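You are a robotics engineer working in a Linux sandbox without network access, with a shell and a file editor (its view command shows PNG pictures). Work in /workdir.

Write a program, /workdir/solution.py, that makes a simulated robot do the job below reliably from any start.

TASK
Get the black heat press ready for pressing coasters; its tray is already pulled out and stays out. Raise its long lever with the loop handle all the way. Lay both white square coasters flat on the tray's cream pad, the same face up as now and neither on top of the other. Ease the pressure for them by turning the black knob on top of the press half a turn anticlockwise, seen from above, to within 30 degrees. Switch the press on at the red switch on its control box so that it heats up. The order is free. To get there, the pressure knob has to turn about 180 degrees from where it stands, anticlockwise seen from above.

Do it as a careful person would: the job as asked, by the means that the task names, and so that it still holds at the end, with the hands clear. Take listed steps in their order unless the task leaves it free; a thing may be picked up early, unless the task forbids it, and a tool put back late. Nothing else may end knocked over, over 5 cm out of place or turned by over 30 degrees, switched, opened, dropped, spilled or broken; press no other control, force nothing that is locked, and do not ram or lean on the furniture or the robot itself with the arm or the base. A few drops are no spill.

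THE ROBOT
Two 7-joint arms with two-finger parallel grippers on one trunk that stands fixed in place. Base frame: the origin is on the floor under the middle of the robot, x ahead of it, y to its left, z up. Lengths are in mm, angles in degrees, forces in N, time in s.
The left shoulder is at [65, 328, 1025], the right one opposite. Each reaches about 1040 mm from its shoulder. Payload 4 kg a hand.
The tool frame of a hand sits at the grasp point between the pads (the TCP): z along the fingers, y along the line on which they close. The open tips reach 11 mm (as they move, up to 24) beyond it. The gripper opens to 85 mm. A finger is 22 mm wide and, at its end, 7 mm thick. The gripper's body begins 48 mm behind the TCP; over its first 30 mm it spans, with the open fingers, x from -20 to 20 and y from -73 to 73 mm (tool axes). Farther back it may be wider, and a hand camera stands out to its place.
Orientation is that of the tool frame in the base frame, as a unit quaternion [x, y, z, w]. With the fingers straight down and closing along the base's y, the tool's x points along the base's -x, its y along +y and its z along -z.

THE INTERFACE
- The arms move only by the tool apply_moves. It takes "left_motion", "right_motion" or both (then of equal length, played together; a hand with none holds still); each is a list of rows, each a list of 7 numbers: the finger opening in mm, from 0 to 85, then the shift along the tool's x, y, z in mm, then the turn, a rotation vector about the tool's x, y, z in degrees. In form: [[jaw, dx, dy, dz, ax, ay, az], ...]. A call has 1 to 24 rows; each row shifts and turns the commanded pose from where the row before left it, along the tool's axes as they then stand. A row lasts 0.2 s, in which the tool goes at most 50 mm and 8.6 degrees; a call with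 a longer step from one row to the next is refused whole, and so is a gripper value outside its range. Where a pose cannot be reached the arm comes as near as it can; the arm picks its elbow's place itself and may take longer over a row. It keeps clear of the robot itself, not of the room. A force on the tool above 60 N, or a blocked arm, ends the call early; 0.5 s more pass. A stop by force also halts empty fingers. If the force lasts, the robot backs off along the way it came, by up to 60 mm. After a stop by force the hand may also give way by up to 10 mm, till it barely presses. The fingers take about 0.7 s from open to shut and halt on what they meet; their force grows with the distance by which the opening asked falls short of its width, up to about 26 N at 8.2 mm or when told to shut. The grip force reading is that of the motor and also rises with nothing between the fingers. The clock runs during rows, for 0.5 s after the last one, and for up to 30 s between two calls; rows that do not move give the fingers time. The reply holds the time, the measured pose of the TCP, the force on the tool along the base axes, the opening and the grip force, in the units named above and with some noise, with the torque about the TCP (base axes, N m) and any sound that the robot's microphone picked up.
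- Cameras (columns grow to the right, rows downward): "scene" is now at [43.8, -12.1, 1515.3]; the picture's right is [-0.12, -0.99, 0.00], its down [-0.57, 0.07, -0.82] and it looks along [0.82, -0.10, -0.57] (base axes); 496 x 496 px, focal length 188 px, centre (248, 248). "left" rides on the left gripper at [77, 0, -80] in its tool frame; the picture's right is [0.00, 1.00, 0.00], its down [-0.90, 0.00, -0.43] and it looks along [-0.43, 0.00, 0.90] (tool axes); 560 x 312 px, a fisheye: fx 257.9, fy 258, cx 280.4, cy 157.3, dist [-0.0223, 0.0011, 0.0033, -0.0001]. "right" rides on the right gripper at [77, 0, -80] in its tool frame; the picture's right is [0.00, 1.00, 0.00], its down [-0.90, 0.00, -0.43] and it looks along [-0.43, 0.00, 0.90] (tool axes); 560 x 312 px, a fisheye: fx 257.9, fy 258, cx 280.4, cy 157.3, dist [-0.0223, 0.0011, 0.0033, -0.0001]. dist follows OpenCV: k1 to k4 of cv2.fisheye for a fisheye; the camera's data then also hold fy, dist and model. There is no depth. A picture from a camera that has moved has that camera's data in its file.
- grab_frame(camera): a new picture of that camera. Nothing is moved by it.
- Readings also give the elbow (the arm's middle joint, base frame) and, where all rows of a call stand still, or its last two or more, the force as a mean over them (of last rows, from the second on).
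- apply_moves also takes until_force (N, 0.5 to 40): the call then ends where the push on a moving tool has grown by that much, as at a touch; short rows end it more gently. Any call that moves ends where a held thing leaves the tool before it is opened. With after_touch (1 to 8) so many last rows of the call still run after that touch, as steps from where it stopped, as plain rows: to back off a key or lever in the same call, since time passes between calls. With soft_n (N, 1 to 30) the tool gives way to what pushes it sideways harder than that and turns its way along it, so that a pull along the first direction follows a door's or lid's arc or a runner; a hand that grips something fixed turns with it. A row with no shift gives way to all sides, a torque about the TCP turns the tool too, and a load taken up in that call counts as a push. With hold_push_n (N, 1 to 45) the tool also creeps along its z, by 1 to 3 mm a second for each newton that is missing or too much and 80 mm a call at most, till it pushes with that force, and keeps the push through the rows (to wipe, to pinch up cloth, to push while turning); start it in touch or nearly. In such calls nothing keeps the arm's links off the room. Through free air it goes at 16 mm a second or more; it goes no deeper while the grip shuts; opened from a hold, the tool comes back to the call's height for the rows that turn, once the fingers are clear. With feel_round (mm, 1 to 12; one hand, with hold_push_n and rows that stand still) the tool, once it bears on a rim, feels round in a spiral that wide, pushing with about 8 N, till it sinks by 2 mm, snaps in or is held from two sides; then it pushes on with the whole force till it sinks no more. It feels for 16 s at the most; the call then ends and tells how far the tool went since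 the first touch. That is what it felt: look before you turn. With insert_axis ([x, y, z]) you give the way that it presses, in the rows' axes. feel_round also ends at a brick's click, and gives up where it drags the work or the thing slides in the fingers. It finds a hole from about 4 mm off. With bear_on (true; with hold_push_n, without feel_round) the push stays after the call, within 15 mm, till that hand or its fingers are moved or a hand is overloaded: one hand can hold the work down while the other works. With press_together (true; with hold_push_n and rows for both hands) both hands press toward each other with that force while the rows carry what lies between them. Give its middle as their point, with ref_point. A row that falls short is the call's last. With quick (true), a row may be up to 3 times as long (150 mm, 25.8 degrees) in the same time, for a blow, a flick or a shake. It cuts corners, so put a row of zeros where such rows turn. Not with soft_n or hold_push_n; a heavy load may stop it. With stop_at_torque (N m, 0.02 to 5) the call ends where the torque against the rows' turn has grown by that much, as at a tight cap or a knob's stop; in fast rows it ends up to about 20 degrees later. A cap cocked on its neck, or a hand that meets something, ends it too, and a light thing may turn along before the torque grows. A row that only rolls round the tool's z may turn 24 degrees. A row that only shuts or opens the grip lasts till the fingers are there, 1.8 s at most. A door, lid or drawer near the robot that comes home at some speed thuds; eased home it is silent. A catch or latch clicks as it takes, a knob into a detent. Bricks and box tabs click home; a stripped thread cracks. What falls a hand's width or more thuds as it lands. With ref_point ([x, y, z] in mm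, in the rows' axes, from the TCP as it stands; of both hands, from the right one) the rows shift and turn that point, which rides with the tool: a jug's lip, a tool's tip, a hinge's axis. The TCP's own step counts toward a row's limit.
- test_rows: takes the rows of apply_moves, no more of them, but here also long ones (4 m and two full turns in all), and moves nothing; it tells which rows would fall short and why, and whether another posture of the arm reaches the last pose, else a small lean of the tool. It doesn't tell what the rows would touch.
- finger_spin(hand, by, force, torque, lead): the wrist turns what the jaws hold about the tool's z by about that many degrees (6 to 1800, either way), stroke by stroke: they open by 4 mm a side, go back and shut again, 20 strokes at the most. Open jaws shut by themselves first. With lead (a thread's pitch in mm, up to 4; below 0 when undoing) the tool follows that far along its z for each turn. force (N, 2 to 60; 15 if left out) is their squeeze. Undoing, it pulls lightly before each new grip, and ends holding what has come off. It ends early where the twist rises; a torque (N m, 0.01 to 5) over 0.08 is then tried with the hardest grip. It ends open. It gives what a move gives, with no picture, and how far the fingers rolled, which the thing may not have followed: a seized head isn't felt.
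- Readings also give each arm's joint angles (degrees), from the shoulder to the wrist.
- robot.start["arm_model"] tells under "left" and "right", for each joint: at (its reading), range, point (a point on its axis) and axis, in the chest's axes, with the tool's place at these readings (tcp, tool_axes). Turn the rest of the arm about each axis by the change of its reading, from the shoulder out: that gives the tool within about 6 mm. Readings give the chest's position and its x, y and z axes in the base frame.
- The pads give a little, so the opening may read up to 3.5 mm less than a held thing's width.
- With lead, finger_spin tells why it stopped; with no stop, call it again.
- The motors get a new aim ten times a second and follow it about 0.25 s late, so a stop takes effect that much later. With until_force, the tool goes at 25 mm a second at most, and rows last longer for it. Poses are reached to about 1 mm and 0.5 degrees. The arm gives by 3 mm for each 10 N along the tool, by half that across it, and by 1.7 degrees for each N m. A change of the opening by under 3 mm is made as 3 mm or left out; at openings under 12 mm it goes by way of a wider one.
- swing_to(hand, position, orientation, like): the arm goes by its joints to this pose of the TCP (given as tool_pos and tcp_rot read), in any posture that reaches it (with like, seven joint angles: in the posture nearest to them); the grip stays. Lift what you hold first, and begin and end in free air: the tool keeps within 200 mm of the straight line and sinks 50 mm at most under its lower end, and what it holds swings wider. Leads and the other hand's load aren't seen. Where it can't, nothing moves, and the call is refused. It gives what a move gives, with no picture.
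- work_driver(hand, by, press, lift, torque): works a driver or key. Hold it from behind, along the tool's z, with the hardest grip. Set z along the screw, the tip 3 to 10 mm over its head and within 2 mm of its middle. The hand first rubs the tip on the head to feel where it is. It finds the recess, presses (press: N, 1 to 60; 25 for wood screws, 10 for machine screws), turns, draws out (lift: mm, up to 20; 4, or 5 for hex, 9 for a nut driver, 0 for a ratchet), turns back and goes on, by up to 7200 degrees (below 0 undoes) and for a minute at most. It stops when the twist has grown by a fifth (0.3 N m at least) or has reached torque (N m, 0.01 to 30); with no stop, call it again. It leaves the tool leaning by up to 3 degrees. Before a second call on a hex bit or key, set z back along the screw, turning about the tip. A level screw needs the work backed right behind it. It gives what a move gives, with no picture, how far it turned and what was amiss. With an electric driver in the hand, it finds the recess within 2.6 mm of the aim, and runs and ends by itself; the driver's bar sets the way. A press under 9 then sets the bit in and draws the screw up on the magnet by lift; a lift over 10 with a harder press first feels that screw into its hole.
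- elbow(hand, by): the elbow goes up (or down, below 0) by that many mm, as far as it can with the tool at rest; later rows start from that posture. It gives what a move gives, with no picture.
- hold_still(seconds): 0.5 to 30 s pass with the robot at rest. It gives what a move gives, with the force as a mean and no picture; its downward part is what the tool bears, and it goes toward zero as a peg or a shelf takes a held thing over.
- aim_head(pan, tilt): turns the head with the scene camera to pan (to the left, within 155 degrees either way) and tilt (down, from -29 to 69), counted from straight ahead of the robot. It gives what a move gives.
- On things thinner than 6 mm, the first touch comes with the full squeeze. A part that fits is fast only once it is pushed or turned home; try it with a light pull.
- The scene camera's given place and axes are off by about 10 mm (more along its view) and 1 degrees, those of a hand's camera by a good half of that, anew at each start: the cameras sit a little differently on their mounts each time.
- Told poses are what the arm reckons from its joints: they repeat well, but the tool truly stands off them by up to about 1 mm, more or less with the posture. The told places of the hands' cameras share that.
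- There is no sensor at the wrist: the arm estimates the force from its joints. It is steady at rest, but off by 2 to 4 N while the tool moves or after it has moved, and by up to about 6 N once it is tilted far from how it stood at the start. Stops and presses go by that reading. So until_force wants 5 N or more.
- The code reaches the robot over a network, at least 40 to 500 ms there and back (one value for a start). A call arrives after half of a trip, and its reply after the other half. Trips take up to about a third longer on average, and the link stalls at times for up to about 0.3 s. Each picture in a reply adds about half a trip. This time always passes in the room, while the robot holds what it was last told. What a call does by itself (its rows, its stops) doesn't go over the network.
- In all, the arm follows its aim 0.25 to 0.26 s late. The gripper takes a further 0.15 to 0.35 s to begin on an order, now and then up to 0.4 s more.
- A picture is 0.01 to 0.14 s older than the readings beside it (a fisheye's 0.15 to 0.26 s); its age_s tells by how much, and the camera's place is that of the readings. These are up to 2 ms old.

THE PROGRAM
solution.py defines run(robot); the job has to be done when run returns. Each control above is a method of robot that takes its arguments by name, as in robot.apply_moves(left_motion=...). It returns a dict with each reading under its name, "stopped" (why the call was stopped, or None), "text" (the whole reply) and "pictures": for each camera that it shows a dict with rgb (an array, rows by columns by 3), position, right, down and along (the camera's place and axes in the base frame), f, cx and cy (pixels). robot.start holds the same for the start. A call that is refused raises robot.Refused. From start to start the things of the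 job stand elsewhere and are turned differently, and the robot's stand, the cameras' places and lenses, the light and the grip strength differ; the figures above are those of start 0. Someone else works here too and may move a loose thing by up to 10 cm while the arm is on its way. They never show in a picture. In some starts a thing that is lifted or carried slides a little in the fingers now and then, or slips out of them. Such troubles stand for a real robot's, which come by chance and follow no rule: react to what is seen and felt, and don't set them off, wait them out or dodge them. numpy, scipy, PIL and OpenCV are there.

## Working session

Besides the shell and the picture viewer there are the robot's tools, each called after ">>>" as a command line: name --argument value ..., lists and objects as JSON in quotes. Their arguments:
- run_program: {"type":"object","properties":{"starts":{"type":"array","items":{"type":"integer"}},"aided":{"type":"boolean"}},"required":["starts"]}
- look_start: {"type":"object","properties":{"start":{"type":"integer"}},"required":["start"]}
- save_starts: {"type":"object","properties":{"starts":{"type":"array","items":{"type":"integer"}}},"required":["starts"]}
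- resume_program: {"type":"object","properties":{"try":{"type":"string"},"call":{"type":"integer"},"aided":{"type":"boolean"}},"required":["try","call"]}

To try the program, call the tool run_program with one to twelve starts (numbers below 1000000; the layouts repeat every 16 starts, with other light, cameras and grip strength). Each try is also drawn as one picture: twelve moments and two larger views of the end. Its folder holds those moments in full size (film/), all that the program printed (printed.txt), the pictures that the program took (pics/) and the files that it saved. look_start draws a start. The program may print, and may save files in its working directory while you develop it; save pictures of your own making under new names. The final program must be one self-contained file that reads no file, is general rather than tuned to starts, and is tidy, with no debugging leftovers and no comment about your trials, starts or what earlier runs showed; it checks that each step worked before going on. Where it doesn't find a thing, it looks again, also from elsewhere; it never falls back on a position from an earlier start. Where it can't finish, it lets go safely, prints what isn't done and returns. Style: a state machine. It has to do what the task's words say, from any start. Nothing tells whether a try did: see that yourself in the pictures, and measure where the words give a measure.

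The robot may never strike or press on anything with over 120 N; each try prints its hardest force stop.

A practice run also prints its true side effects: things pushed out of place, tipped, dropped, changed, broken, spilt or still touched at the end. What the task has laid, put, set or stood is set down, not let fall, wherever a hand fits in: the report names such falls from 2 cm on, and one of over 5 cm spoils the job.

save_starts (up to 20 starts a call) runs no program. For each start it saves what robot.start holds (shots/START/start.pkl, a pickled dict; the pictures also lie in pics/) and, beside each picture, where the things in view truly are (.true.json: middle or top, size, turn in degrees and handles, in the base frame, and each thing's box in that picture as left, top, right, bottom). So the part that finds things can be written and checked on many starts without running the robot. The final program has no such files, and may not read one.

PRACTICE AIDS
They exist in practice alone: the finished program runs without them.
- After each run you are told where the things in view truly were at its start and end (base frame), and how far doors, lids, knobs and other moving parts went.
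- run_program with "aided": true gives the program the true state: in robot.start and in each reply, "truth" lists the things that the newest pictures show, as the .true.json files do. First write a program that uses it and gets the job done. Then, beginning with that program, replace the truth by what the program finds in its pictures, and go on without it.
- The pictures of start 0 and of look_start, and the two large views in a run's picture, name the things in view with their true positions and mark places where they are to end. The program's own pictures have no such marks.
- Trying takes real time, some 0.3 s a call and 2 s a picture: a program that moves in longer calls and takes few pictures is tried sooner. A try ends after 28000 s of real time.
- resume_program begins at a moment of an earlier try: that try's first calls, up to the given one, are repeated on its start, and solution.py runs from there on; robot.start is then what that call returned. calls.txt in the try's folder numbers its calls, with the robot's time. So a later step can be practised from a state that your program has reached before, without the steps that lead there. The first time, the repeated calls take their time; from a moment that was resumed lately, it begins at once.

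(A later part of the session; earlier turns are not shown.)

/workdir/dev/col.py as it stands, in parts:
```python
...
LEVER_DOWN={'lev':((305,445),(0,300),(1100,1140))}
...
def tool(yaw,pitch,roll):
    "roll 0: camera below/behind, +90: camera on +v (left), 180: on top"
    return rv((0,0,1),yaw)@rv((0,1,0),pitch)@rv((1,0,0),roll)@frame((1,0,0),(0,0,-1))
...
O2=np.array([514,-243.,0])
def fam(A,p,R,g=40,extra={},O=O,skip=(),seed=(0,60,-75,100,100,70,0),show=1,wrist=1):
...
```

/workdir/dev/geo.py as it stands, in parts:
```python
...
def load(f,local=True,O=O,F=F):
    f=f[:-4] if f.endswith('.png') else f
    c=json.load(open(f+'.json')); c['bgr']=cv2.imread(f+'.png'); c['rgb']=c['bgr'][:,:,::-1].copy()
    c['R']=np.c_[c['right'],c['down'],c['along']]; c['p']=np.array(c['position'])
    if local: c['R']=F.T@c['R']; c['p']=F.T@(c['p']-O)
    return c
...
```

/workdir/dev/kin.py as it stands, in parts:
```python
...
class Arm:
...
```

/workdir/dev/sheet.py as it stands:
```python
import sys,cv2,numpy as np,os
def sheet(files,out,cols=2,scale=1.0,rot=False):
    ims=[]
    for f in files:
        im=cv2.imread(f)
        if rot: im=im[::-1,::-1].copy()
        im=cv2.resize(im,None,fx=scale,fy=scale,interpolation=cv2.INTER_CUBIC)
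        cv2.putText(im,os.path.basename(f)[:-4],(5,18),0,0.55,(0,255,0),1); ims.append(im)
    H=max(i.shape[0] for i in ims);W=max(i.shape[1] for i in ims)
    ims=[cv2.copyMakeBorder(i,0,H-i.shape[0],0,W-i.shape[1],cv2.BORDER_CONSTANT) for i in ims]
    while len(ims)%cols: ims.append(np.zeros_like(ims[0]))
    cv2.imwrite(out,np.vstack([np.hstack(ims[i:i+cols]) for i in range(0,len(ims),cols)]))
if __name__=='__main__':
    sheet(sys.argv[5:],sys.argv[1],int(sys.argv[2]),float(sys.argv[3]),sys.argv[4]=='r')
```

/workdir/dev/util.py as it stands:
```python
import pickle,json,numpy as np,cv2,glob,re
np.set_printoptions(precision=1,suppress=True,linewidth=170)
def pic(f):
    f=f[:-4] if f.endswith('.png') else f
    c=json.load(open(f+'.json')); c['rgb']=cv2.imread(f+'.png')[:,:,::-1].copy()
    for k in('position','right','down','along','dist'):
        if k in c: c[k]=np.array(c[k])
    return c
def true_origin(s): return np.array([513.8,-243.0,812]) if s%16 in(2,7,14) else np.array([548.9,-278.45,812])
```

```bash
cd /workdir/dev; for f in kin.py col.py e*.py; do echo "#### $f"; cat $f; done; ls ../runs
```

```text
#### kin.py
import numpy as np,pickle
from scipy.spatial.transform import Rotation as Rot
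from geo import O,F
from lib import frame,unit,rv,cam_pose
S=pickle.load(open('/workdir/shots/0/start.pkl','rb'))
def rod(a,t):
    K=np.array([[0,-a[2],a[1]],[a[2],0,-a[0]],[-a[1],a[0],0]]); return np.eye(3)+np.sin(t)*K+(1-np.cos(t))*K@K
class Arm:
    def __init__(s,h,O=O):
        m=S['arm_model'][h]; c=np.array(S['chest position'])
        s.q0=np.array(m['at']); s.lim=np.array(m['range'])
        s.pt=(np.array(m['point'])+c-O)@F; s.ax=np.array([unit(a) for a in m['axis']])@F
        s.tcp=(np.array(m['tcp'])+c-O)@F; s.R=F.T@np.array(m['tool_axes']).T
    def fk(s,q):
        R=np.eye(3);t=np.zeros(3);P=[];A=[]
        for i in range(7):
            P.append(R@s.pt[i]+t);A.append(R@s.ax[i])
            r=rod(s.ax[i],np.radians(q[i]-s.q0[i])); t=t+R@(s.pt[i]-r@s.pt[i]); R=R@r
        return R@s.tcp+t,R@s.R,np.array(P),np.array(A)
    def ik(s,p,R,q,lim=True,it=60):
        q=np.array(q,float)
        for _ in range(it):
            a,B,P,A=s.fk(q); e=np.r_[(p-a)/300,Rot.from_matrix(R@B.T).as_rotvec()]
            if np.linalg.norm(e)<1e-3: return q,True
            J=np.r_[np.cross(A,a-P).T/300,A.T]
            dq=J.T@np.linalg.solve(J@J.T+1e-3*np.eye(6),e); dq*=min(1,.4/np.abs(dq).max())
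            q+=np.degrees(dq)
            if lim: q=np.clip(q,s.lim[:,0],s.lim[:,1])
        return q,False
    def all(s,p,R,n=150,seed=0):
        g=np.random.default_rng(seed); out=[]
        for _ in range(n):
            q,ok=s.ik(np.array(p,float),R,g.uniform(s.lim[:,0],s.lim[:,1]))
            if ok: out.append(q)
        return out
#### col.py
from kin import *
BOX={'cab':((155,600),(-270,338),(0,720)),'pink':((150,600),(345,378),(0,712)),'tray':((-135,250),(-152,152),(765,812)),
'platen':((185,565),(-152,152),(812,885)),'phandle':((215,250),(-50,50),(850,935)),'table':((312,900),(225,1500),(743,758)),'rolls':((265,650),(262,520),(770,1052)),
'desk':((-1300,-225),(-600,55),(700,750)),'wall':((-165,900),(-900,-322),(0,2500)),'wall2':((-1500,-165),(-900,-520),(0,2500)),'plug':((-10,30),(-330,-285),(1120,1185)),
'cord':((-10,250),(-330,-285),(975,1010)),'box':((195,322),(-245,-128),(918,1000)),'box2':((195,322),(-245,-195),(1000,1113)),'arm':((345,405),(-250,20),(850,1120)),'back':((640,900),(-400,1500),(0,2500))}
LEVER_DOWN={'lev':((305,445),(0,300),(1100,1140))}
LEVER_UP={'lev':((305,445),(5,75),(1270,1400)),'shaft':((360,390),(-10,50),(1100,1280))}
def boxd(P,b):
    b=np.array(b,float); d=np.maximum(b[:,0]-P,P-b[:,1]); return np.linalg.norm(np.maximum(d,0),axis=-1)+np.minimum(d.max(-1),0)
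def hand(g):
    S=[]
    k=g/85
    for sg in(-1,1):
        S+=[(0,sg*(30+43*k-12),-20-12*k,13),(0,sg*(50+6*k),-57-22*k,14),(0,sg*(40+24*k),-40-15*k,13)]
    S+=[(0,0,-70,25),(0,0,-110,39),(0,0,-140,39),(0,0,-175,39),(0,0,-210,39),(0,0,-260,42),(83,0,-92,22),(55,0,-108,12),(-42,0,-97,20),(66,30,-160,18),(66,-30,-160,18),(66,0,-160,18)]
    return np.array(S,float)
def spheres(A,q,g=40):
    p,R,P,_=A.fk(q); H=hand(g); C=[p+H[:,:3]@R.T]; r=[H[:,3]]; n=['hand']*len(H)
    for a,b,rad,nm in((1,3,50,'upper'),(3,5,47,'fore')):
        t=np.linspace(0,1,8)[:,None]; C.append(P[a]*(1-t)+P[b]*t); r.append(np.full(8,rad)); n+=[nm]*8
    return np.vstack(C),np.concatenate(r),n
def clear(A,q,g=40,extra={},O=O,skip=()):
    C,r,n=spheres(A,q,g); out={}
    for k,b in {**BOX,**extra}.items():
        if k in skip: continue
        d=boxd(C,b)-r; i=d.argmin(); out[k+':'+n[i]]=d[i]
    B=O+C@F.T; m=np.array([x!='upper' for x in n])
    d=(boxd(B,((-90,163),(-490,490),(720,740)))-r); out['plate']=d.min()
    for y in(330,-330):
        d=np.where(m,boxd(B,((60,60),(y,y),(740,1030)))-r-50,999); out['base%d'%y]=d.min()
    out['mast']=(boxd(B,((-50,0),(-15,15),(740,1500)))-r).min(); out['head']=(boxd(B,((-50,70),(-60,60),(1470,1570)))-r).min()
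    return out
def margin(A,q): return np.minimum(q-A.lim[:,0],A.lim[:,1]-q)
def dirv(yaw,pitch):
    y,p=np.radians([yaw,pitch]); return np.array([np.cos(y)*np.cos(p),np.sin(y)*np.cos(p),-np.sin(p)])
def tool(yaw,pitch,roll):
    "roll 0: camera below/behind, +90: camera on +v (left), 180: on top"
    return rv((0,0,1),yaw)@rv((0,1,0),pitch)@rv((1,0,0),roll)@frame((1,0,0),(0,0,-1))
def arc(A,p,R,q,step=4):
    "self-motion manifold through q"
    out=[q]
    for sg in(1,-1):
        x=q.copy(); prev=None
        for _ in range(120):
            a,B,P,Ax=A.fk(x); J=np.r_[np.cross(Ax,a-P).T/300,Ax.T]; n=np.linalg.svd(J)[2][-1]
            if prev is None: n=n*sg*np.sign(n[np.abs(n).argmax()])
            elif n@prev<0: n=-n
            prev=n; x,ok=A.ik(p,R,x+n*step*2,lim=False)
            if not ok or margin(A,x).min()<0: break
            out.append(x) if sg>0 else out.insert(0,x)
    return out
def best(A,p,R,g=40,extra={},O=O,skip=(),n=30,top=3):
    p=np.array(p,float); res=[]; seen=[]
    for q in A.all(p,R,n):
        if any(np.abs(q-s).max()<12 for s in seen): continue
        ar=arc(A,p,R,q); seen+=ar
        sc=[]
        for x in ar:
            c=clear(A,x,g,extra,O,skip); arm={k:v for k,v in c.items() if not k.endswith('hand')}
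            sc.append((min(min(arm.values())/2.5,margin(A,x).min()),x,c))
        res.append(max(sc,key=lambda t:t[0]))
    res.sort(key=lambda t:-t[0])
    for s,x,c in res[:top]:
        print('    %.0f'%s,np.round(x).astype(int).tolist(),'el',A.fk(x)[2][3].round(),{k:round(v) for k,v in sorted(c.items(),key=lambda t:t[1])[:4]})
    return res
O2=np.array([514,-243.,0])
def fam(A,p,R,g=40,extra={},O=O,skip=(),seed=(0,60,-75,100,100,70,0),show=1,wrist=1):
    p=np.array(p,float); gen=np.random.default_rng(0); res=[]; seen=[]
    for i in range(14):
        q0=np.array(seed,float)+(i>0)*gen.normal(0,1,7)*[25,15,40,20,60,20,80]
        q,ok=A.ik(p,R,np.clip(q0,A.lim[:,0],A.lim[:,1]))
        if not ok or any(np.abs(q-s).max()<12 for s in seen): continue
        ar=arc(A,p,R,q); seen+=ar
        for x in ar:
            if x[1]<5 or x[5]*wrist<0: continue
            c=clear(A,x,g,extra,O,skip); arm={k:v for k,v in c.items() if not k.endswith('hand')}
            res.append((min(min(arm.values())/2.5,margin(A,x).min(),30)-np.abs(x-seed)[:3].sum()*.03,x,c))
    res.sort(key=lambda t:-t[0])
    if not res: print('    none'); return None
    for s,x,c in res[:show]:
        print('    %.0f'%margin(A,x).min(),np.round(x).astype(int).tolist(),'el',A.fk(x)[2][3].round(),{k:round(v) for k,v in sorted(c.items(),key=lambda t:t[1])[:4]})
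    return res[0][1]
#### e1.py
def run(robot):
    d=Dev(robot); d.show('start')
    def view(eye,t,up,tag):
        p,R=cam_pose(eye,t,up); r=d.go(p,R,tag=tag); d.pic()
    view((-100,30,1200),(60,0,812),(-1,0,0),'pad')
    view((0,200,1150),(220,230,720),(-1,0,0),'coast')
    view((50,220,990),(230,230,720),(-1,0,0),'coast2')
    view((20,200,880),(230,230,720),(-1,0,0),'coast2b')
    view((-20,230,800),(230,230,700),(0,0,-1),'coast3')
    view((-50,230,950),(230,230,760),(0,0,-1),'coast4')
    view((0,200,1080),(375,150,1100),(0,0,-1),'lever')
    view((100,180,1230),(375,180,1110),(0,0,-1),'lever2')
    view((100,0,1250),(375,-218,1145),(0,0,-1),'knob')
    view((190,-80,1200),(375,-218,1145),(0,0,-1),'knob2')
    view((0,-80,1100),(200,-214,940),(0,0,-1),'sw')
    view((0,-160,950),(200,-214,940),(0,0,-1),'sw2')
    for pan,tilt in ((-40,40),(30,40),(-90,40),(0,69)):
        robot.aim_head(pan=pan,tilt=tilt); d.pic('scene')
#### e2.py
def run(robot):
    d=Dev(robot,o=(0,0),ang=0); d.show('start')
    # left camera looks at right hand
    p,R=cam_pose((380,130,1260),(380,-200,1260),(0,0,-1))
    d.go((380,200,1250),None,h='left')
    d.go(p,R,h='left')
    d.go((380,-150,1200),None)
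    D=frame((0,0,-1),(-1,0,0))
    d.pic('left'); d.grip(0); d.pic('left'); d.pic('right')
    d.go((380,-150,1200),rv(Z,-90)@D); d.pic('left')
    d.grip(40); d.pic('left'); d.pic('right'); d.grip(85); d.pic('left'); d.pic('right')
#### e3.py
def run(robot):
    d=Dev(robot); d.show('start')
    p,R=d.pose()
    d.swing((0,100,1130),tool(-10,75,20),like=[-20,50,-85,100,70,80,110])
    d.swing((230,205,1125),tool(0,0,95),like=[-10,85,-100,125,160,65,15])
    d.pic()
    P=np.array([375,0,1100.]); b=np.array([-53,205,19.]); R0=tool(0,0,95.3)
    d.go(P+b-U*70,R0,jaw=55); d.pic()
    d.go(P+b,R0,step=15); d.pic()
    d.grip(28)
    for a in range(10,71,10):
        d.path([(P+rv(U,x)@b,rv(U,x)@R0) for x in np.arange(a-7.5,a+1,2.5)],tag='lev%d'%a)
    d.pic()
    d.path([(P+rv(U,x)@b,rv(U,x)@R0) for x in np.arange(71,84,1)],tag='end',until_force=15)
    d.last=robot.hold_still(seconds=1); d.show('hold')
    d.pic(); d.grip(55); p,R=d.pose(); d.go(p-U*120); d.pic(); d.pic('scene')
    K=np.array([375,-218,1148.])
    R=tool(-45,15,180)
    d.swing(K-R[:,2]*100+Z*20,R,like=[0,65,-74,60,120,50,-60]); d.grip(85); d.pic()
    d.go(K-R[:,2]*50+Z*20,R); d.pic()
    d.go(K-R[:,2]*5+Z*2,R,step=15); d.pic()
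    d.grip(0); d.pic()
    p,R=d.pose()
    for a in(10,20,30):
        d.path([(K+rv(Z,x)@(p-K),rv(Z,x)@R) for x in(a-5,a)],tag='kn%d'%a)
    d.pic(); d.grip(85); d.pic()
#### e4.py
def run(robot):
    d=Dev(robot); d.show('start'); d.jaw['right']=0
    p,R=d.pose()
    d.last=robot.apply_moves(right_motion=[[0,0,0,0,0,0,0]]*3,hold_push_n=7); d.show('press')
    p,_=d.pose()
    rows=d.rows([(p+np.array([-51,-15,0]),R)],step=4)
    d.last=robot.apply_moves(right_motion=rows,hold_push_n=7); d.show('drag'); d.pic()
    p,_=d.pose(); d.go(p+Z*60,R); d.pic()
    d.go((170,240,850),tool(-5,90,90)); d.pic()
    d.go((120,265,800),tool(-5,55,90),jaw=60); d.pic()
    R=tool(-5,30,90)
    d.go((110,267,770),R); d.pic(); d.pic('scene')
#### e5.py
def run(robot):
    d=Dev(robot); d.show('start'); d.jaw['right']=0
    c=np.array([168,266,720.]); th=18; psi=-20; dep=27; g=45
    e=c+47.5*U
    R=rv(V,th)@tool(psi,0,90); n=rv(V,th)@Z
    def tcp(al,g,off=0):
        a=rv(V,al)@U
        near=e-95*a+V*47.5*np.tan(np.radians(-psi))
        return near+R[:,2]*(dep-tipz(g))+n*(g/2-off)
    p0=tcp(4,5)
    d.go((130,270,810),rv(V,50)@tool(psi,0,90),jaw=g)
    d.go(p0-U*40+Z*20,rv(V,30)@tool(psi,0,90)); d.pic()
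    d.go(p0-U*40,R,step=20); d.pic()
    d.go(p0,R,step=8); d.pic()
    d.grip(0); d.pic()
    d.path([(tcp(al,5),R) for al in np.arange(8,19,5)],tag='tilt'); d.pic()
    R=rv(V,42)@tool(psi,0,90)
    p,_=d.pose(); d.go(p+Z*150,R,step=25); d.pic(); d.pic('scene')
    e=np.array([35+47.5,-65,812.])
    th=42; n=rv(V,th)@Z
    p1=tcp(th,5)
    d.go(p1+Z*40,R,step=25); d.pic(); d.pic('scene')
    d.go(p1+Z*2,R,step=8); d.pic()
    d.grip(20); d.pic()
    d.path([(tcp(al,20),R) for al in np.arange(36,29,-3)],tag='lower'); d.pic()
    d.grip(30); d.pic()
    d.path([(tcp(al,30),R) for al in np.arange(25,16,-4)],tag='lower'); d.pic()
    p,_=d.pose()
    d.go(p-U*15,R,step=3); d.pic()
    d.go(p-U*40,R,step=3); d.pic()
    d.go(p-U*40+Z*100,R); d.pic(); d.pic('scene')
#### e6.py
def run(robot):
    d=Dev(robot); d.show('start'); d.jaw['right']=0
    S=np.array([192,-214,945.])
    R=tool(-12,15,90); tip=R@np.array([0,0,24.5])+7*unit(Z-R[:,2]*R[2,2])
    d.go((40,-120,980),tool(-12,25,90),jaw=0); d.pic()
    d.go(S-tip-U*70,R); d.pic()
    d.go(S-tip-U*12,R,step=15); d.pic()
    rows=d.rows([(S-tip+U*12,R)],step=2)+[[0,0,0,-5,0,0,0]]*2
    d.last=robot.apply_moves(right_motion=rows,until_force=18,after_touch=2); d.show('press'); d.pic()
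    d.go(S-tip-U*70,R); d.pic()
    d.go((60,-60,1030),tool(-35,15,110)); d.pic()
    robot.hold_still(seconds=10); d.pic(); d.pic('scene')
002_start1
003_start0
004_start0
005_start0
006_start0
007_start0
008_start0
009_start0
010_start0
011_start0
```

```bash
cd /workdir; for r in runs/*; do echo "## $r: $(ls $r/pics | wc -l)"; done; cat dev/t.py; cat runs/007_start0/printed.txt | cut -c1-330 | head -60
```

```text
## runs/002_start1: 6
## runs/003_start0: 6
## runs/004_start0: 38
## runs/005_start0: 22
## runs/006_start0: 32
## runs/007_start0: 20
## runs/008_start0: 14
## runs/009_start0: 44
## runs/010_start0: 38
## runs/011_start0: 18
from util import *
import sol,time
for cam in('scene','right'):
  E=[]
  for s in range(56):
    t=time.time(); f=sol.find_pad(pic(f'/workdir/shots/{s}/pics/000_{cam}'))
    if f is None: print(cam,s,'none'); continue
    T=sol.Frame(true_origin(s),44.6); E.append([*T.from_base(f.origin),f.yaw-44.6])
  E=np.array(E); print(cam,E.mean(0),E.std(0),E.min(0),E.max(0),time.time()-t)
start t 42.1 p [ 201.3   29.7 1302.1] z [1.0, -0.0, 0.0] F [ 0.4 -0.4 -1. ] T [-0.11, -0.27, -0.01] gap 55.2 0.1 q [-46.8, 59.1, -106.2, 98.6, 115.2, 17.2, -53.2] el [-406.8  -50.6 1246.2] stop None ['taken']
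grip t 44.0 p [ 201.3   29.5 1302. ] z [1.0, -0.0, -0.0] F [ 0.5 -0.4 -1. ] T [-0.12, -0.28, -0.01] gap 0.0 20.6 q [-46.8, 59.0, -106.2, 98.6, 115.0, 17.1, -53.1] el [-406.7  -50.7 1246.9] stop None []
swing t 53.5 p [ 99.9 230.1 950.4] z [0.34, -0.06, -0.94] F [ 1.1  0.2 -0.9] T [-0.18, 0.03, 0.2] gap 0.0 19.9 q [-13.1, 52.8, -91.3, 106.4, 71.3, 70.4, 119.2] el [-216.9   20.5 1284. ] stop None []
mv t 55.7 p [229.9 281.7 830.3] z [0.33, -0.06, -0.94] F [ 1.1  0.4 -1.8] T [-0.4, 0.05, 0.13] gap 0.0 20.1 q [8.7, 67.3, -74.5, 89.6, 84.8, 66.1, 116.6] el [ -78.1   71.9 1193. ] stop None []
mv t 57.3 p [232.1 281.9 767.3] z [0.34, -0.06, -0.94] F [ 0.6 -0.5 -1.8] T [-0.09, 0.09, 0.17] gap 0.0 20.1 q [9.7, 72.5, -70.0, 91.1, 91.4, 61.7, 111.8] el [ -62.4   70.4 1156.8] stop None []
touch t 60.0 p [231.3 280.9 751.3] z [0.34, -0.06, -0.94] F [ 0.7 -0.7  0.8] T [-0.04, 0.24, 0.25] gap 0.0 20.2 q [9.9, 73.5, -68.3, 91.7, 93.2, 60.2, 110.7] el [ -59.6   70.4 1149.9] stop stopped in row 8 (right hand): the force on the tool changed by as much as was asked; the commanded pose now lies on the row's line, as far a
hold t 61.2 p [231.  281.2 751.4] z [0.34, -0.06, -0.94] F [ 1.3 -0.8  0.3] T [-0.06, 0.1, 0.27] gap 0.0 20.4 q [9.9, 73.5, -68.3, 91.8, 93.2, 60.2, 110.5] el [ -59.6   70.4 1149.9] stop None []
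drag t 64.1 p [179.9 265.8 751.5] z [0.34, -0.06, -0.94] F [-0.5 -0.5 -1.2] T [-0.12, -0.16, 0.05] gap 0.0 20.1 q [4.6, 71.3, -68.4, 102.5, 96.5, 59.1, 104.2] el [ -86.3   44.8 1165. ] stop None []
mv t 65.7 p [180.2 265.9 811. ] z [0.33, -0.05, -0.94] F [-1.4 -1.3 -0.6] T [-0.08, -0.33, 0.22] gap 0.0 20.6 q [3.1, 66.0, -73.4, 100.8, 87.8, 62.2, 110.1] el [-104.8   46.2 1201. ] stop None []
mv t 68.2 p [ 59.5 265.  880.9] z [0.57, -0.1, -0.82] F [ 1.8  0.2 -1.6] T [-0.32, 0.15, -0.01] gap 60.8 0.2 q [-9.3, 54.7, -84.8, 135.0, 106.0, 64.4, 33.0] el [-193.9   25.6 1273. ] stop None []
mv t 70.2 p [ 71.  268.1 836.4] z [0.72, -0.05, -0.69] F [ 1.1  0.9 -1. ] T [-0.37, -0.11, 0.08] gap 60.8 0.2 q [-7.5, 81.3, -86.4, 145.0, 133.9, 88.2, 9.8] el [-138.1  -27.6 1093.9] stop None ['right hand out of reach, approached as far as the arm can: row 4 (row 4: joint 4 at its end (1 is at the shoulder); short by 8.0 mm and
```

View /workdir/start0/pics/000_scene.png

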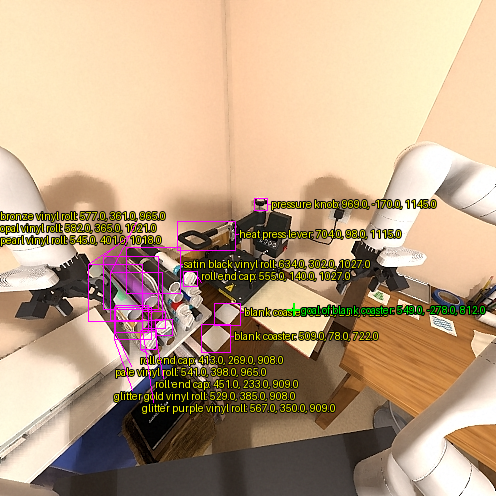

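```bash
cd /workdir; ls runs/004_start0/pics runs/006_start0/pics | tr '\n' ' '; python3 dev/sheet.py dev/a.png 3 1 n runs/004_start0/pics/*right.png; python3 dev/sheet.py dev/b.png 3 1 n runs/006_start0/pics/*right.png
```

```text
runs/004_start0/pics: 000_left.json 000_left.png 000_right.json 000_right.png 000_scene.json 000_scene.png 002_right.json 002_right.png 004_right.json 004_right.png 007_right.json 007_right.png 009_right.json 009_right.png 011_right.json 011_right.png 014_right.json 014_right.png 016_right.json 016_right.png 018_right.json 018_right.png 021_right.json 021_right.png 023_right.json 023_right.png 025_right.json 025_right.png 028_right.json 028_right.png 030_scene.json 030_scene.png 032_scene.json 032_scene.png 034_scene.json 034_scene.png 036_scene.json 036_scene.png  runs/006_start0/pics: 000_left.json 000_left.png 000_right.json 000_right.png 000_scene.json 000_scene.png 005_right.json 005_right.png 007_right.json 007_right.png 009_right.json 009_right.png 020_right.json 020_right.png 024_right.json 024_right.png 027_right.json 027_right.png 028_scene.json 028_scene.png 031_right.json 031_right.png 034_right.json 034_right.png 036_right.json 036_right.png 039_right.json 039_right.png 043_right.json 043_right.png 046_right.json 046_right.png 
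```

View /workdir/dev/a.png

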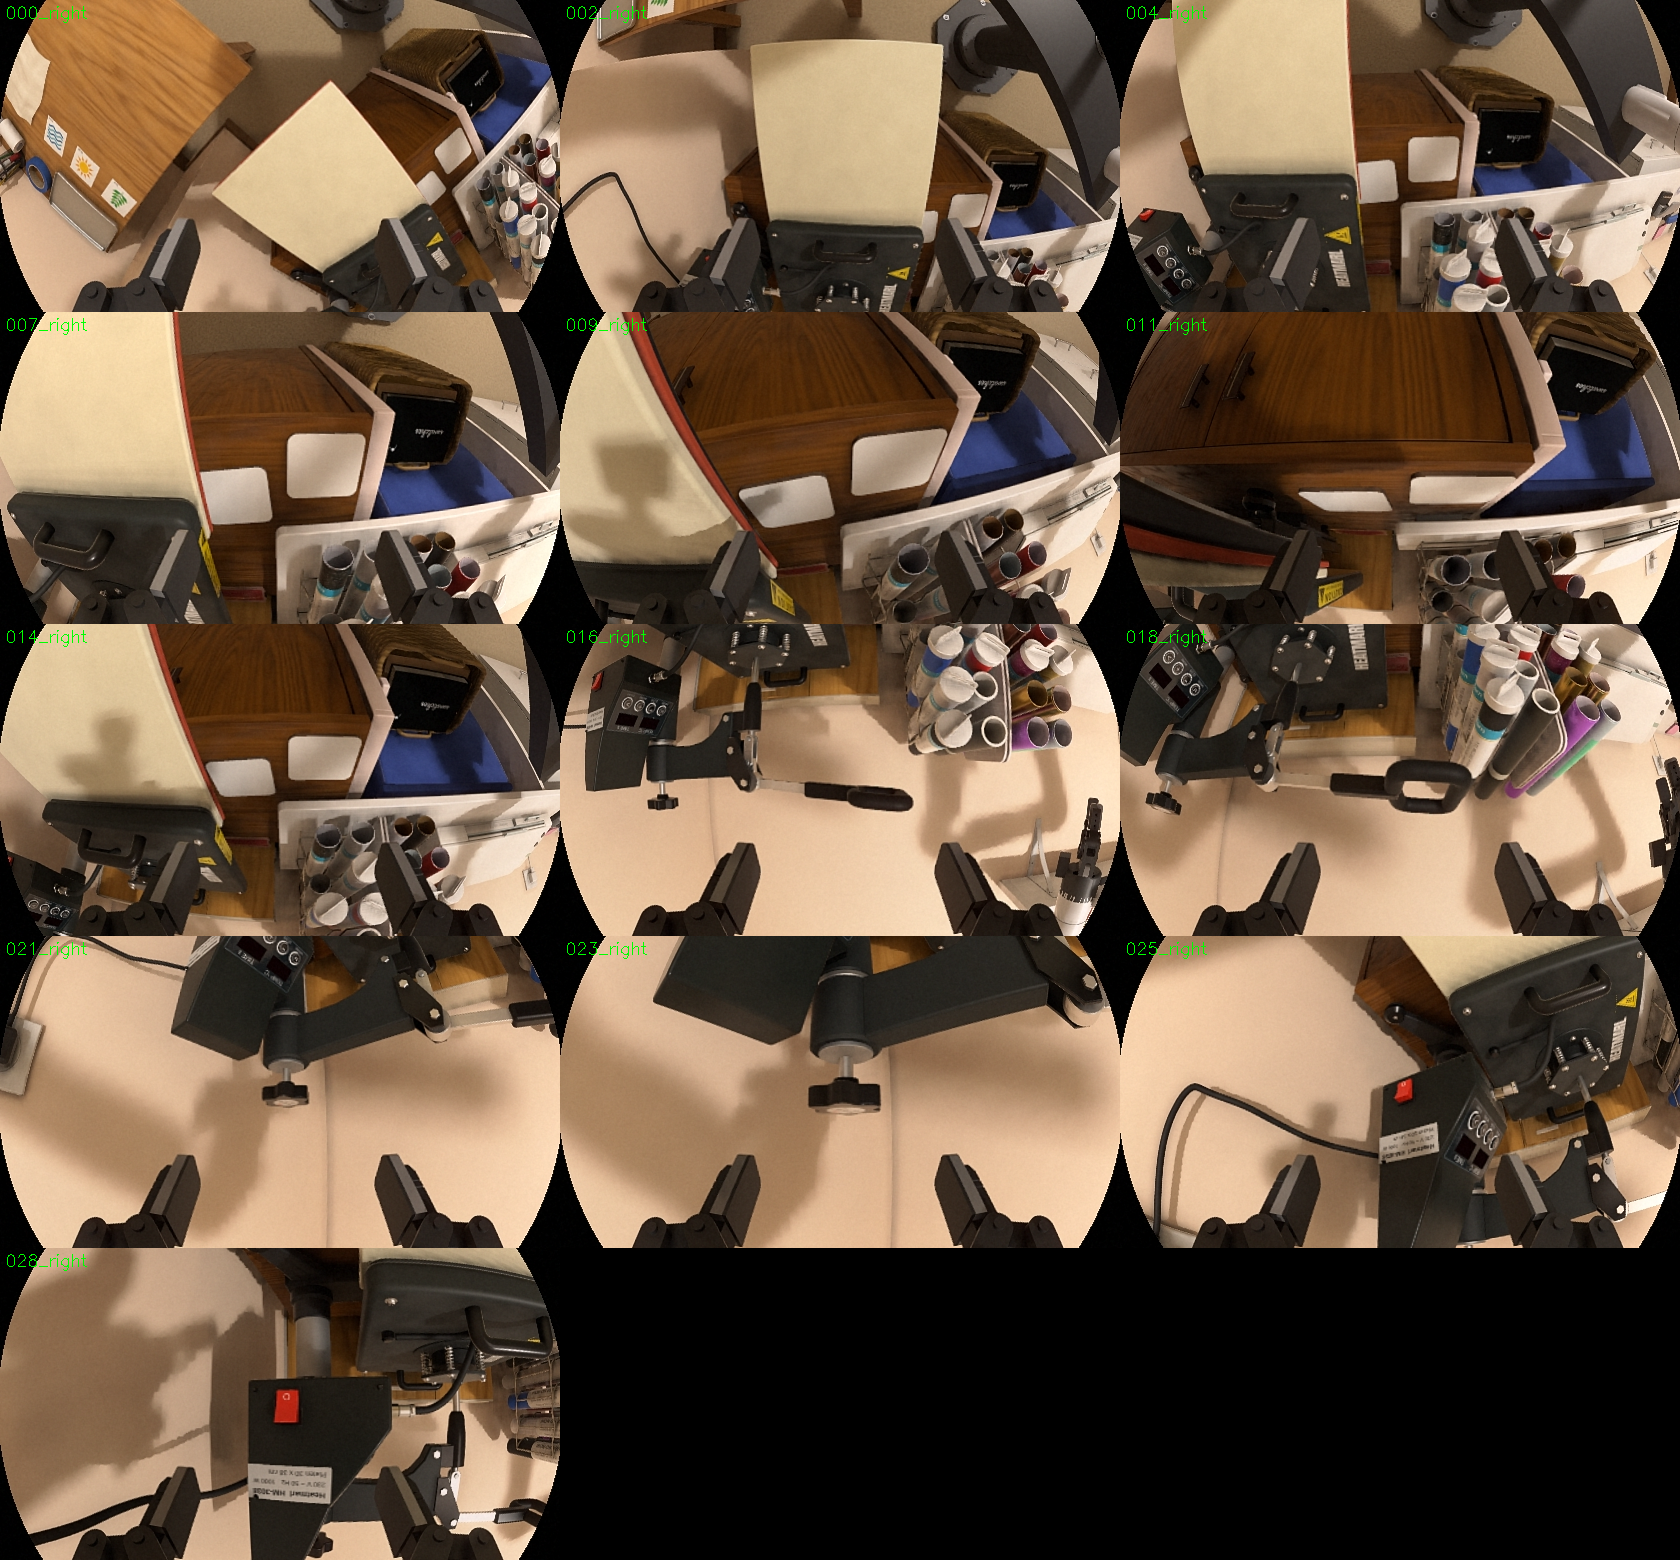

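View /workdir/dev/b.png

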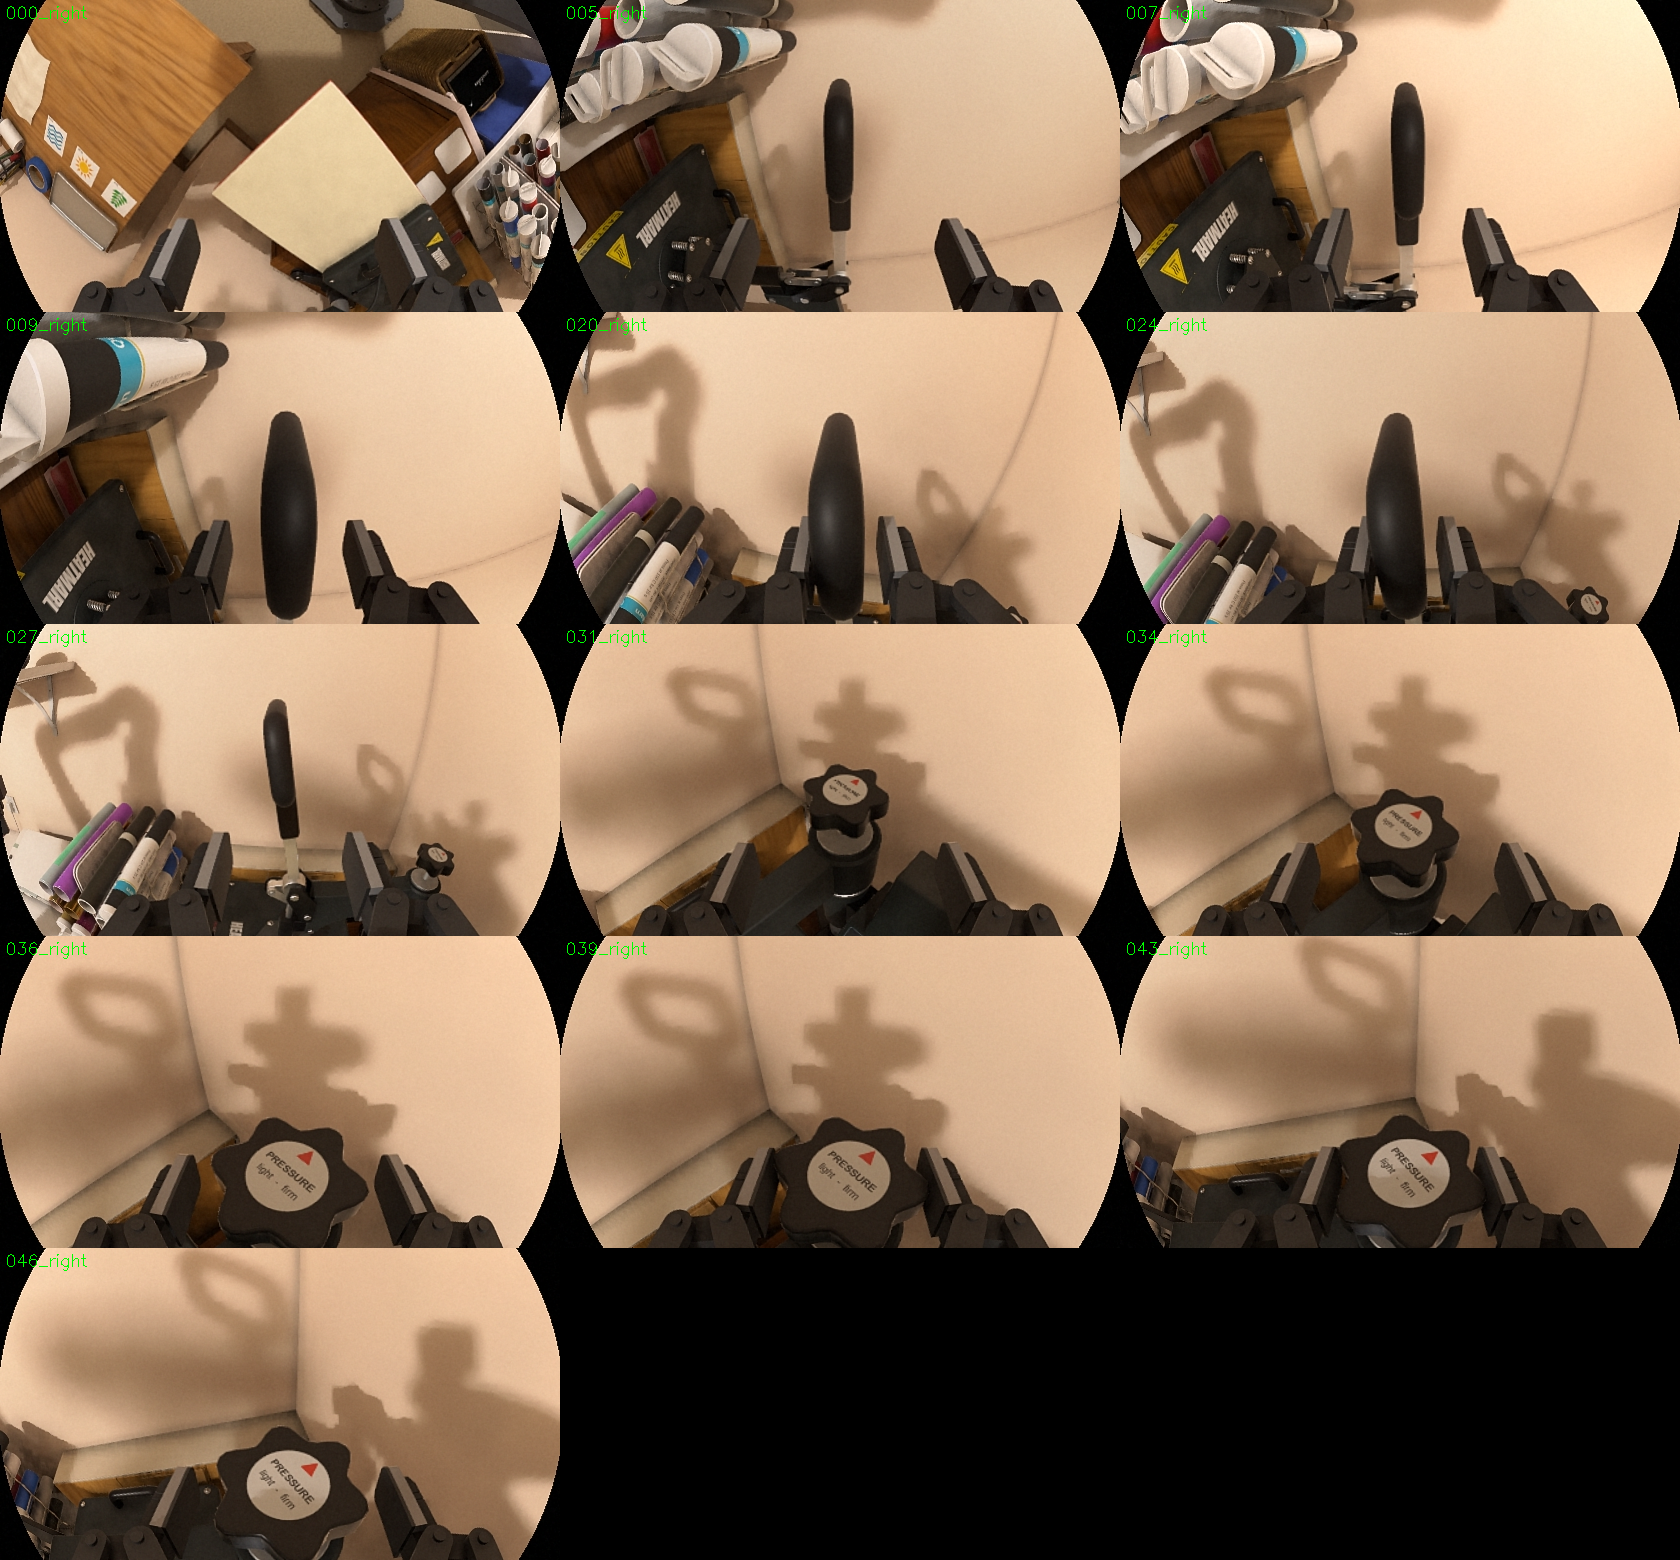

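```bash
cd /workdir/dev; cat > t.py <<'E'
from col import *
CAM=np.array([77,0,-80.])
for nm,OO in(('O',O),('O2',O2)):
  A=Arm('right',OO); print(nm, A.lim.tolist())
  for eye,o in [((20,120,380),(0,90,90)),((20,110,380),(0,80,90)),((-100,0,330),(0,90,0)),((-100,0,200),(0,90,0)),((-20,60,190),(0,90,90)),((20,0,330),(0,65,180)),((-20,0,200),(0,60,180)),((40,0,300),(0,40,180)),((60,0,260),(-30,30,180)),((0,-60,230),(0,90,180)),((0,0,230),(-60,55,180))]:
    R=tool(*o); p=np.array(eye)+[0,0,812]-R@CAM
    print(eye,o,'tcp',p-[0,0,812]); fam(A,p,R,85,LEVER_DOWN,OO,seed=(-20,50,-85,100,80,70,130-o[2]))
E
python3 t.py
```

```text
O [[-175.0, 175.0], [-126.0, 126.0], [-175.0, 175.0], [2.0, 145.0], [-175.0, 175.0], [-117.0, 117.0], [-175.0, 175.0]]
(20, 120, 380) (0, 90, 90) tcp [ 20.  43. 300.]
    24 [-1, 25, -21, 64, 9, 93, 116] el [-264.  176. 1406.] {'lev:hand': 210, 'plate': 235, 'phandle:hand': 235, 'box:hand': 238}
(20, 110, 380) (0, 80, 90) tcp [ 33.9  33.  301.2]
    31 [-28, 32, -67, 69, 27, 86, 102] el [-326.   94. 1384.] {'lev:hand': 204, 'plate': 235, 'box:hand': 235, 'phandle:hand': 241}
(-100, 0, 330) (0, 90, 0) tcp [-23.   0. 250.]
    2 [-31, 58, -105, 73, 62, 111, 173] el [-311.  -40. 1252.] {'plug:hand': 208, 'cord:hand': 227, 'box:hand': 234, 'plate': 235}
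(-100, 0, 200) (0, 90, 0) tcp [-23.   0. 120.]
    11 [-33, 73, -106, 89, 73, 105, 164] el [-312.  -88. 1153.] {'tray:hand': 139, 'phandle:hand': 197, 'box:hand': 200, 'platen:hand': 200}
(-20, 60, 190) (0, 90, 90) tcp [-20. -17. 110.]
    32 [-35, 58, -82, 87, 57, 85, 86] el [-333.  -42. 1255.] {'tray:hand': 129, 'platen:hand': 147, 'phandle:hand': 162, 'box:hand': 174}
(20, 0, 330) (0, 65, 180) tcp [-16.  -0. 225.]
    48 [-58, 39, -86, 97, 33, 57, 14] el [-453.   59. 1358.] {'plug:hand': 212, 'cord:hand': 219, 'box:hand': 230, 'plate': 235}
(-20, 0, 200) (0, 60, 180) tcp [-46.7  -0.   92.2]
    28 [-63, 54, -84, 117, 61, 40, -2] el [-498.  -12. 1276.] {'tray:hand': 107, 'desk:hand': 216, 'cord:hand': 218, 'platen:hand': 227}
(40, 0, 300) (0, 40, 180) tcp [ 51.8  -0.  189.6]
    32 [-62, 51, -85, 113, 54, 22, 1] el [-486.   -1. 1294.] {'box:hand': 169, 'phandle:hand': 194, 'platen:hand': 196, 'tray:hand': 197}
(60, 0, 260) (-30, 30, 180) tcp [ 86.7 -15.4 153.3]
    15 [-42, 55, -78, 130, 140, 54, -107] el [-375.  -35. 1270.] {'phandle:hand': 117, 'platen:hand': 120, 'tray:hand': 145, 'box:hand': 166}
(0, -60, 230) (0, 90, 180) tcp [-77. -60. 150.]
    31 [-44, 53, -82, 85, 52, 86, 7] el [-389.  -24. 1286.] {'cord:hand': 162, 'tray:hand': 169, 'plug:hand': 177, 'wall:hand': 185}
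(0, 0, 230) (-60, 55, 180) tcp [ -8.6  14.9 120.3]
    22 [-34, 50, -88, 123, 92, 76, -108] el [-331.  -10. 1298.] {'tray:hand': 134, 'platen:hand': 154, 'phandle:hand': 169, 'box:hand': 219}
O2 [[-175.0, 175.0], [-126.0, 126.0], [-175.0, 175.0], [2.0, 145.0], [-175.0, 175.0], [-117.0, 117.0], [-175.0, 175.0]]
(20, 120, 380) (0, 90, 90) tcp [ 20.  43. 300.]
    26 [2, 22, -24, 69, 9, 91, 111] el [-276.  148. 1417.] {'lev:hand': 210, 'plate': 235, 'phandle:hand': 235, 'box:hand': 238}
(20, 110, 380) (0, 80, 90) tcp [ 33.9  33.  301.2]
    30 [-30, 34, -80, 75, 34, 87, 91] el [-332.   32. 1377.] {'lev:hand': 204, 'plate': 235, 'box:hand': 235, 'phandle:hand': 241}
(-100, 0, 330) (0, 90, 0) tcp [-23.   0. 250.]
    9 [-31, 55, -104, 80, 56, 108, 166] el [-311.  -77. 1271.] {'plug:hand': 208, 'cord:hand': 227, 'wall:fore': 228, 'box:hand': 234}
(-100, 0, 200) (0, 90, 0) tcp [-23.   0. 120.]
    18 [-32, 68, -102, 95, 67, 99, 157] el [-306. -124. 1186.] {'tray:hand': 139, 'wall:fore': 191, 'phandle:hand': 197, 'box:hand': 200}
(-20, 60, 190) (0, 90, 90) tcp [-20. -17. 110.]
    34 [-34, 56, -84, 94, 56, 83, 79] el [-325.  -82. 1267.] {'tray:hand': 129, 'platen:hand': 147, 'phandle:hand': 162, 'box:hand': 174}
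(20, 0, 330) (0, 65, 180) tcp [-16.  -0. 225.]
    42 [-57, 48, -103, 103, 50, 66, -8] el [-458.  -45. 1309.] {'plug:hand': 212, 'cord:hand': 219, 'box:hand': 230, 'plate': 235}
(-20, 0, 200) (0, 60, 180) tcp [-46.7  -0.   92.2]
    21 [-62, 51, -85, 124, 65, 36, -14] el [-486.  -48. 1297.] {'tray:hand': 107, 'desk:hand': 216, 'cord:hand': 218, 'platen:hand': 227}
(40, 0, 300) (0, 40, 180) tcp [ 51.8  -0.  189.6]
    25 [-61, 48, -87, 120, 68, 19, -19] el [-477.  -37. 1311.] {'box:hand': 169, 'phandle:hand': 194, 'platen:hand': 196, 'tray:hand': 197}
(60, 0, 260) (-30, 30, 180) tcp [ 86.7 -15.4 153.3]
    10 [-35, 51, -76, 135, 139, 60, -116] el [-334.  -61. 1296.] {'phandle:hand': 117, 'platen:hand': 120, 'tray:hand': 145, 'box:hand': 166}
(0, -60, 230) (0, 90, 180) tcp [-77. -60. 150.]
    33 [-44, 50, -84, 93, 50, 84, 1] el [-390.  -61. 1300.] {'cord:hand': 162, 'tray:hand': 169, 'plug:hand': 177, 'wall:hand': 185}
(0, 0, 230) (-60, 55, 180) tcp [ -8.6  14.9 120.3]
    19 [-27, 48, -88, 126, 89, 78, -116] el [-298.  -38. 1312.] {'tray:hand': 134, 'platen:hand': 154, 'phandle:hand': 169, 'box:hand': 219}
```

```bash
cd /workdir; python3 - <<'E'
import pickle
d=pickle.load(open('shots/0/start.pkl','rb'))
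print(d.keys()); print(d['text']); print({k:(v if k!='rgb' else v.shape) for k,v in d['pictures']['right'].items()})
E
cat runs/010_start0/printed.txt | cut -c1-300
```

```text
dict_keys(['stopped', 'text', 'time_s', 'left_tool_pos', 'left_tcp_rot', 'left_wrist_force', 'left_torque', 'left_finger_gap', 'left_gripper_force', 'left_joint angles', 'left_elbow', 'right_tool_pos', 'right_tcp_rot', 'right_wrist_force', 'right_torque', 'right_finger_gap', 'right_gripper_force', 'right_joint angles', 'right_elbow', 'chest position', 'chest axes', 'head pan, tilt', 'pictures', 'arm_model'])
time_s: 0.0
left_tool_pos: [373.6, 335.7, 1129.1]
left_tcp_rot: [0.0, 1.0, 0.0, 0.0]
left_wrist_force: [0.0, 0.0, 0.0]
left_torque: [0.0, 0.0, 0.0]
left_finger_gap: 85.2
left_gripper_force: 0.1
left_joint angles: [109.1, -33.3, 66.6, 92.8, 30.7, 100.2, 139.5]
left_elbow: [142.9, 541.1, 1380.1]
right_tool_pos: [373.6, -335.0, 1129.1]
right_tcp_rot: [-0.001, 1.0, 0.0, 0.0]
right_wrist_force: [0.0, 0.0, 0.0]
right_torque: [0.0, 0.0, 0.0]
right_finger_gap: 85.2
right_gripper_force: 0.1
right_joint angles: [116.9, -42.0, 60.0, 92.7, 37.4, 107.4, 128.2]
right_elbow: [193.0, -574.1, 1341.0]
chest position: [-0.1, -0.0, 1024.8]
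chest axes: [[1.0, 0.0, 0.0], [0.0, 1.0, 0.0], [0.0, 0.0, 1.0]]
head pan, tilt: [-6.9, 34.8]
{'position': array([ 296.7, -334.8, 1209.5]), 'right': array([-8.0e-04,  1.0e+00,  1.1e-03]), 'down': array([9.025e-01, 3.000e-04, 4.307e-01]), 'along': array([ 0.4307,  0.0014, -0.9025]), 'f': 257.9, 'cx': 280.4, 'cy': 157.3, 'fy': 258.0, 'dist': array([-0.0223,  0.0011,  0.0033, -0.0001]), 'model': 'fisheye', 'age_s': 0.196, 'rgb': (312, 560, 3)}
start t 69.1 p [177.1 266.8 810.6] z [0.33, -0.06, -0.94] F [ 1.1  1.1 -0.8] T [-0.46, 0.09, -0.09] gap 0.0 20.2 q [3.7, 64.7, -71.8, 101.5, 87.4, 61.1, 109.3] el [-104.9   51.9 1210.2] stop None ['taken']
mv t 72.4 p [130.3 269.8 810. ] z [0.61, -0.34, -0.72] F [-0.1 -0.5 -1.6] T [-0.07, -0.07, 0.24] gap 45.6 0.0 q [12.5, 73.1, -72.6, 126.8, 123.0, 92.1, -16.2] el [ -50.7   85.3 1153. ] stop None []
mv t 74.1 p [ 83.7 282.8 747.9] z [0.81, -0.34, -0.47] F [ 0.  -2.  -0.9] T [0.03, -0.16, 0.4] gap 45.6 0.1 q [29.1, 87.5, -43.3, 139.8, 151.0, 117.5, -56.2] el [  18.9  187.  1048. ] stop None []
mv t 75.9 p [ 84.  281.5 728.6] z [0.89, -0.34, -0.29] F [ 0.2 -0.4 -1.2] T [-0.28, -0.16, 0.11] gap 45.6 0.2 q [52.8, 88.6, -13.8, 135.5, 143.7, 117.2, -95.9] el [  32.9  361.2 1036. ] stop None []
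mv t 78.0 p [124.  282.9 728.1] z [0.89, -0.34, -0.29] F [-0.   0.6 -1.3] T [-0.22, -0.12, -0.07] gap 45.6 0.1 q [58.6, 82.6, -5.7, 130.4, 143.0, 103.1, -98.2] el [  21.2  401.9 1079.9] stop None []
grip t 80.3 p [126.4 283.9 734.7] z [0.91, -0.34, -0.25] F [3.9 0.7 4.7] T [-0.65, -1.5, -0.05] gap 7.6 25.2 q [58.8, 83.5, -5.4, 130.1, 142.9, 105.7, -99.5] el [  22.3  404.  1072.9] stop None []
tilt t 82.0 p [127.6 282.5 748.3] z [0.89, -0.35, -0.3] F [-0.4  0.2  4.5] T [-0.64, -0.89, -0.21] gap 5.6 23.7 q [58.0, 78.7, -6.1, 132.4, 143.2, 101.1, -96.7] el [  18.  397. 1108.] stop None []
mv t 84.3 p [130.5 279.7 894.5] z [0.68, -0.34, -0.65] F [ 0.4 -0.8 -1.9] T [-0.12, -0.15, 0.11] gap 4.8 23.5 q [56.6, 29.5, -2.8, 130.4, 122.0, 37.1, -49.2] el [-181.   344.7 1390.9] stop None []
mv t 88.5 p [ 16.1 -49.3 916.8] z [0.7, -0.34, -0.63] F [ 0.4  1.  -2.9] T [-0.27, -0.16, 0.03] gap 4.8 23.7 q [-43.9, 36.4, -47.7, 129.1, 176.5, 21.9, -36.4] el [-385.6   60.5 1366. ] stop None []
mv t 90.9 p [ 16.4 -48.2 877.2] z [0.7, -0.34, -0.63] F [ 0.6 -0.8 -2.4] T [-0.26, -0.05, 0.58] gap 4.8 23.2 q [-43.7, 45.7, -50.0, 131.0, 168.9, 31.2, -24.3] el [-383.2    8.9 1321.9] stop None []
grip t 92.6 p [ 16.4 -48.2 877.5] z [0.7, -0.34, -0.63] F [ 0.6 -0.7 -2.1] T [-0.28, -0.07, 0.55] gap 20.0 0.1 q [-43.7, 45.6, -49.9, 131.0, 168.9, 31.1, -24.3] el [-383.2    8.9 1321.9] stop None []
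lower t 94.2 p [  9.  -48.5 864.5] z [0.7, -0.35, -0.63] F [ 0.5 -0.5  0. ] T [-0.11, 0.08, 0.42] gap 20.0 0.3 q [-46.3, 50.0, -52.8, 132.0, 166.5, 34.0, -18.1] el [-397.2  -12.4 1299. ] stop None []
grip t 95.9 p [  9.1 -48.7 864.6] z [0.7, -0.34, -0.63] F [ 1.8  0.2 -1. ] T [-0.12, 0.13, 0.01] gap 30.0 0.3 q [-46.8, 50.4, -53.2, 131.9, 166.9, 33.9, -18.2] el [-399.9  -14.  1297. ] stop None []
lower t 97.6 p [  4.3 -49.  848.3] z [0.7, -0.34, -0.63] F [ 1.5 -0.6  0.3] T [0.03, 0.09, 0.17] gap 30.0 0.1 q [-48.4, 55.4, -55.6, 132.6, 164.0, 37.6, -11.4] el [-410.4  -36.1 1267.9] stop None []
mv t 99.6 p [-11.1 -48.7 848.1] z [0.7, -0.35, -0.63] F [-0.8 -1.3 -1.4] T [0.0, -0.23, 0.29] gap 30.0 0.7 q [-53.7, 59.6, -61.4, 134.1, 158.8, 39.4, -1.9] el [-445.6  -48.9 1242.8] stop None []
mv t 102.5 p [-35.2 -49.2 848.8] z [0.7, -0.34, -0.63] F [ 1.2  0.1 -1.2] T [-0.11, -0.06, -0.01] gap 30.0 0.0 q [-59.6, 61.9, -64.4, 136.2, 157.9, 39.0, 3.0] el [-483.2  -48.3 1228. ] stop None []
mv t 104.3 p [-35.5 -49.  948.5] z [0.7, -0.34, -0.63] F [ 0.4 -0.8 -0.7] T [-0.01, 0.01, 0.06] gap 30.0 0.0 q [-66.6, 40.9, -71.6, 131.8, 143.7, 19.0, 3.2] el [-491.6   57.  1347.1] stop None []
```

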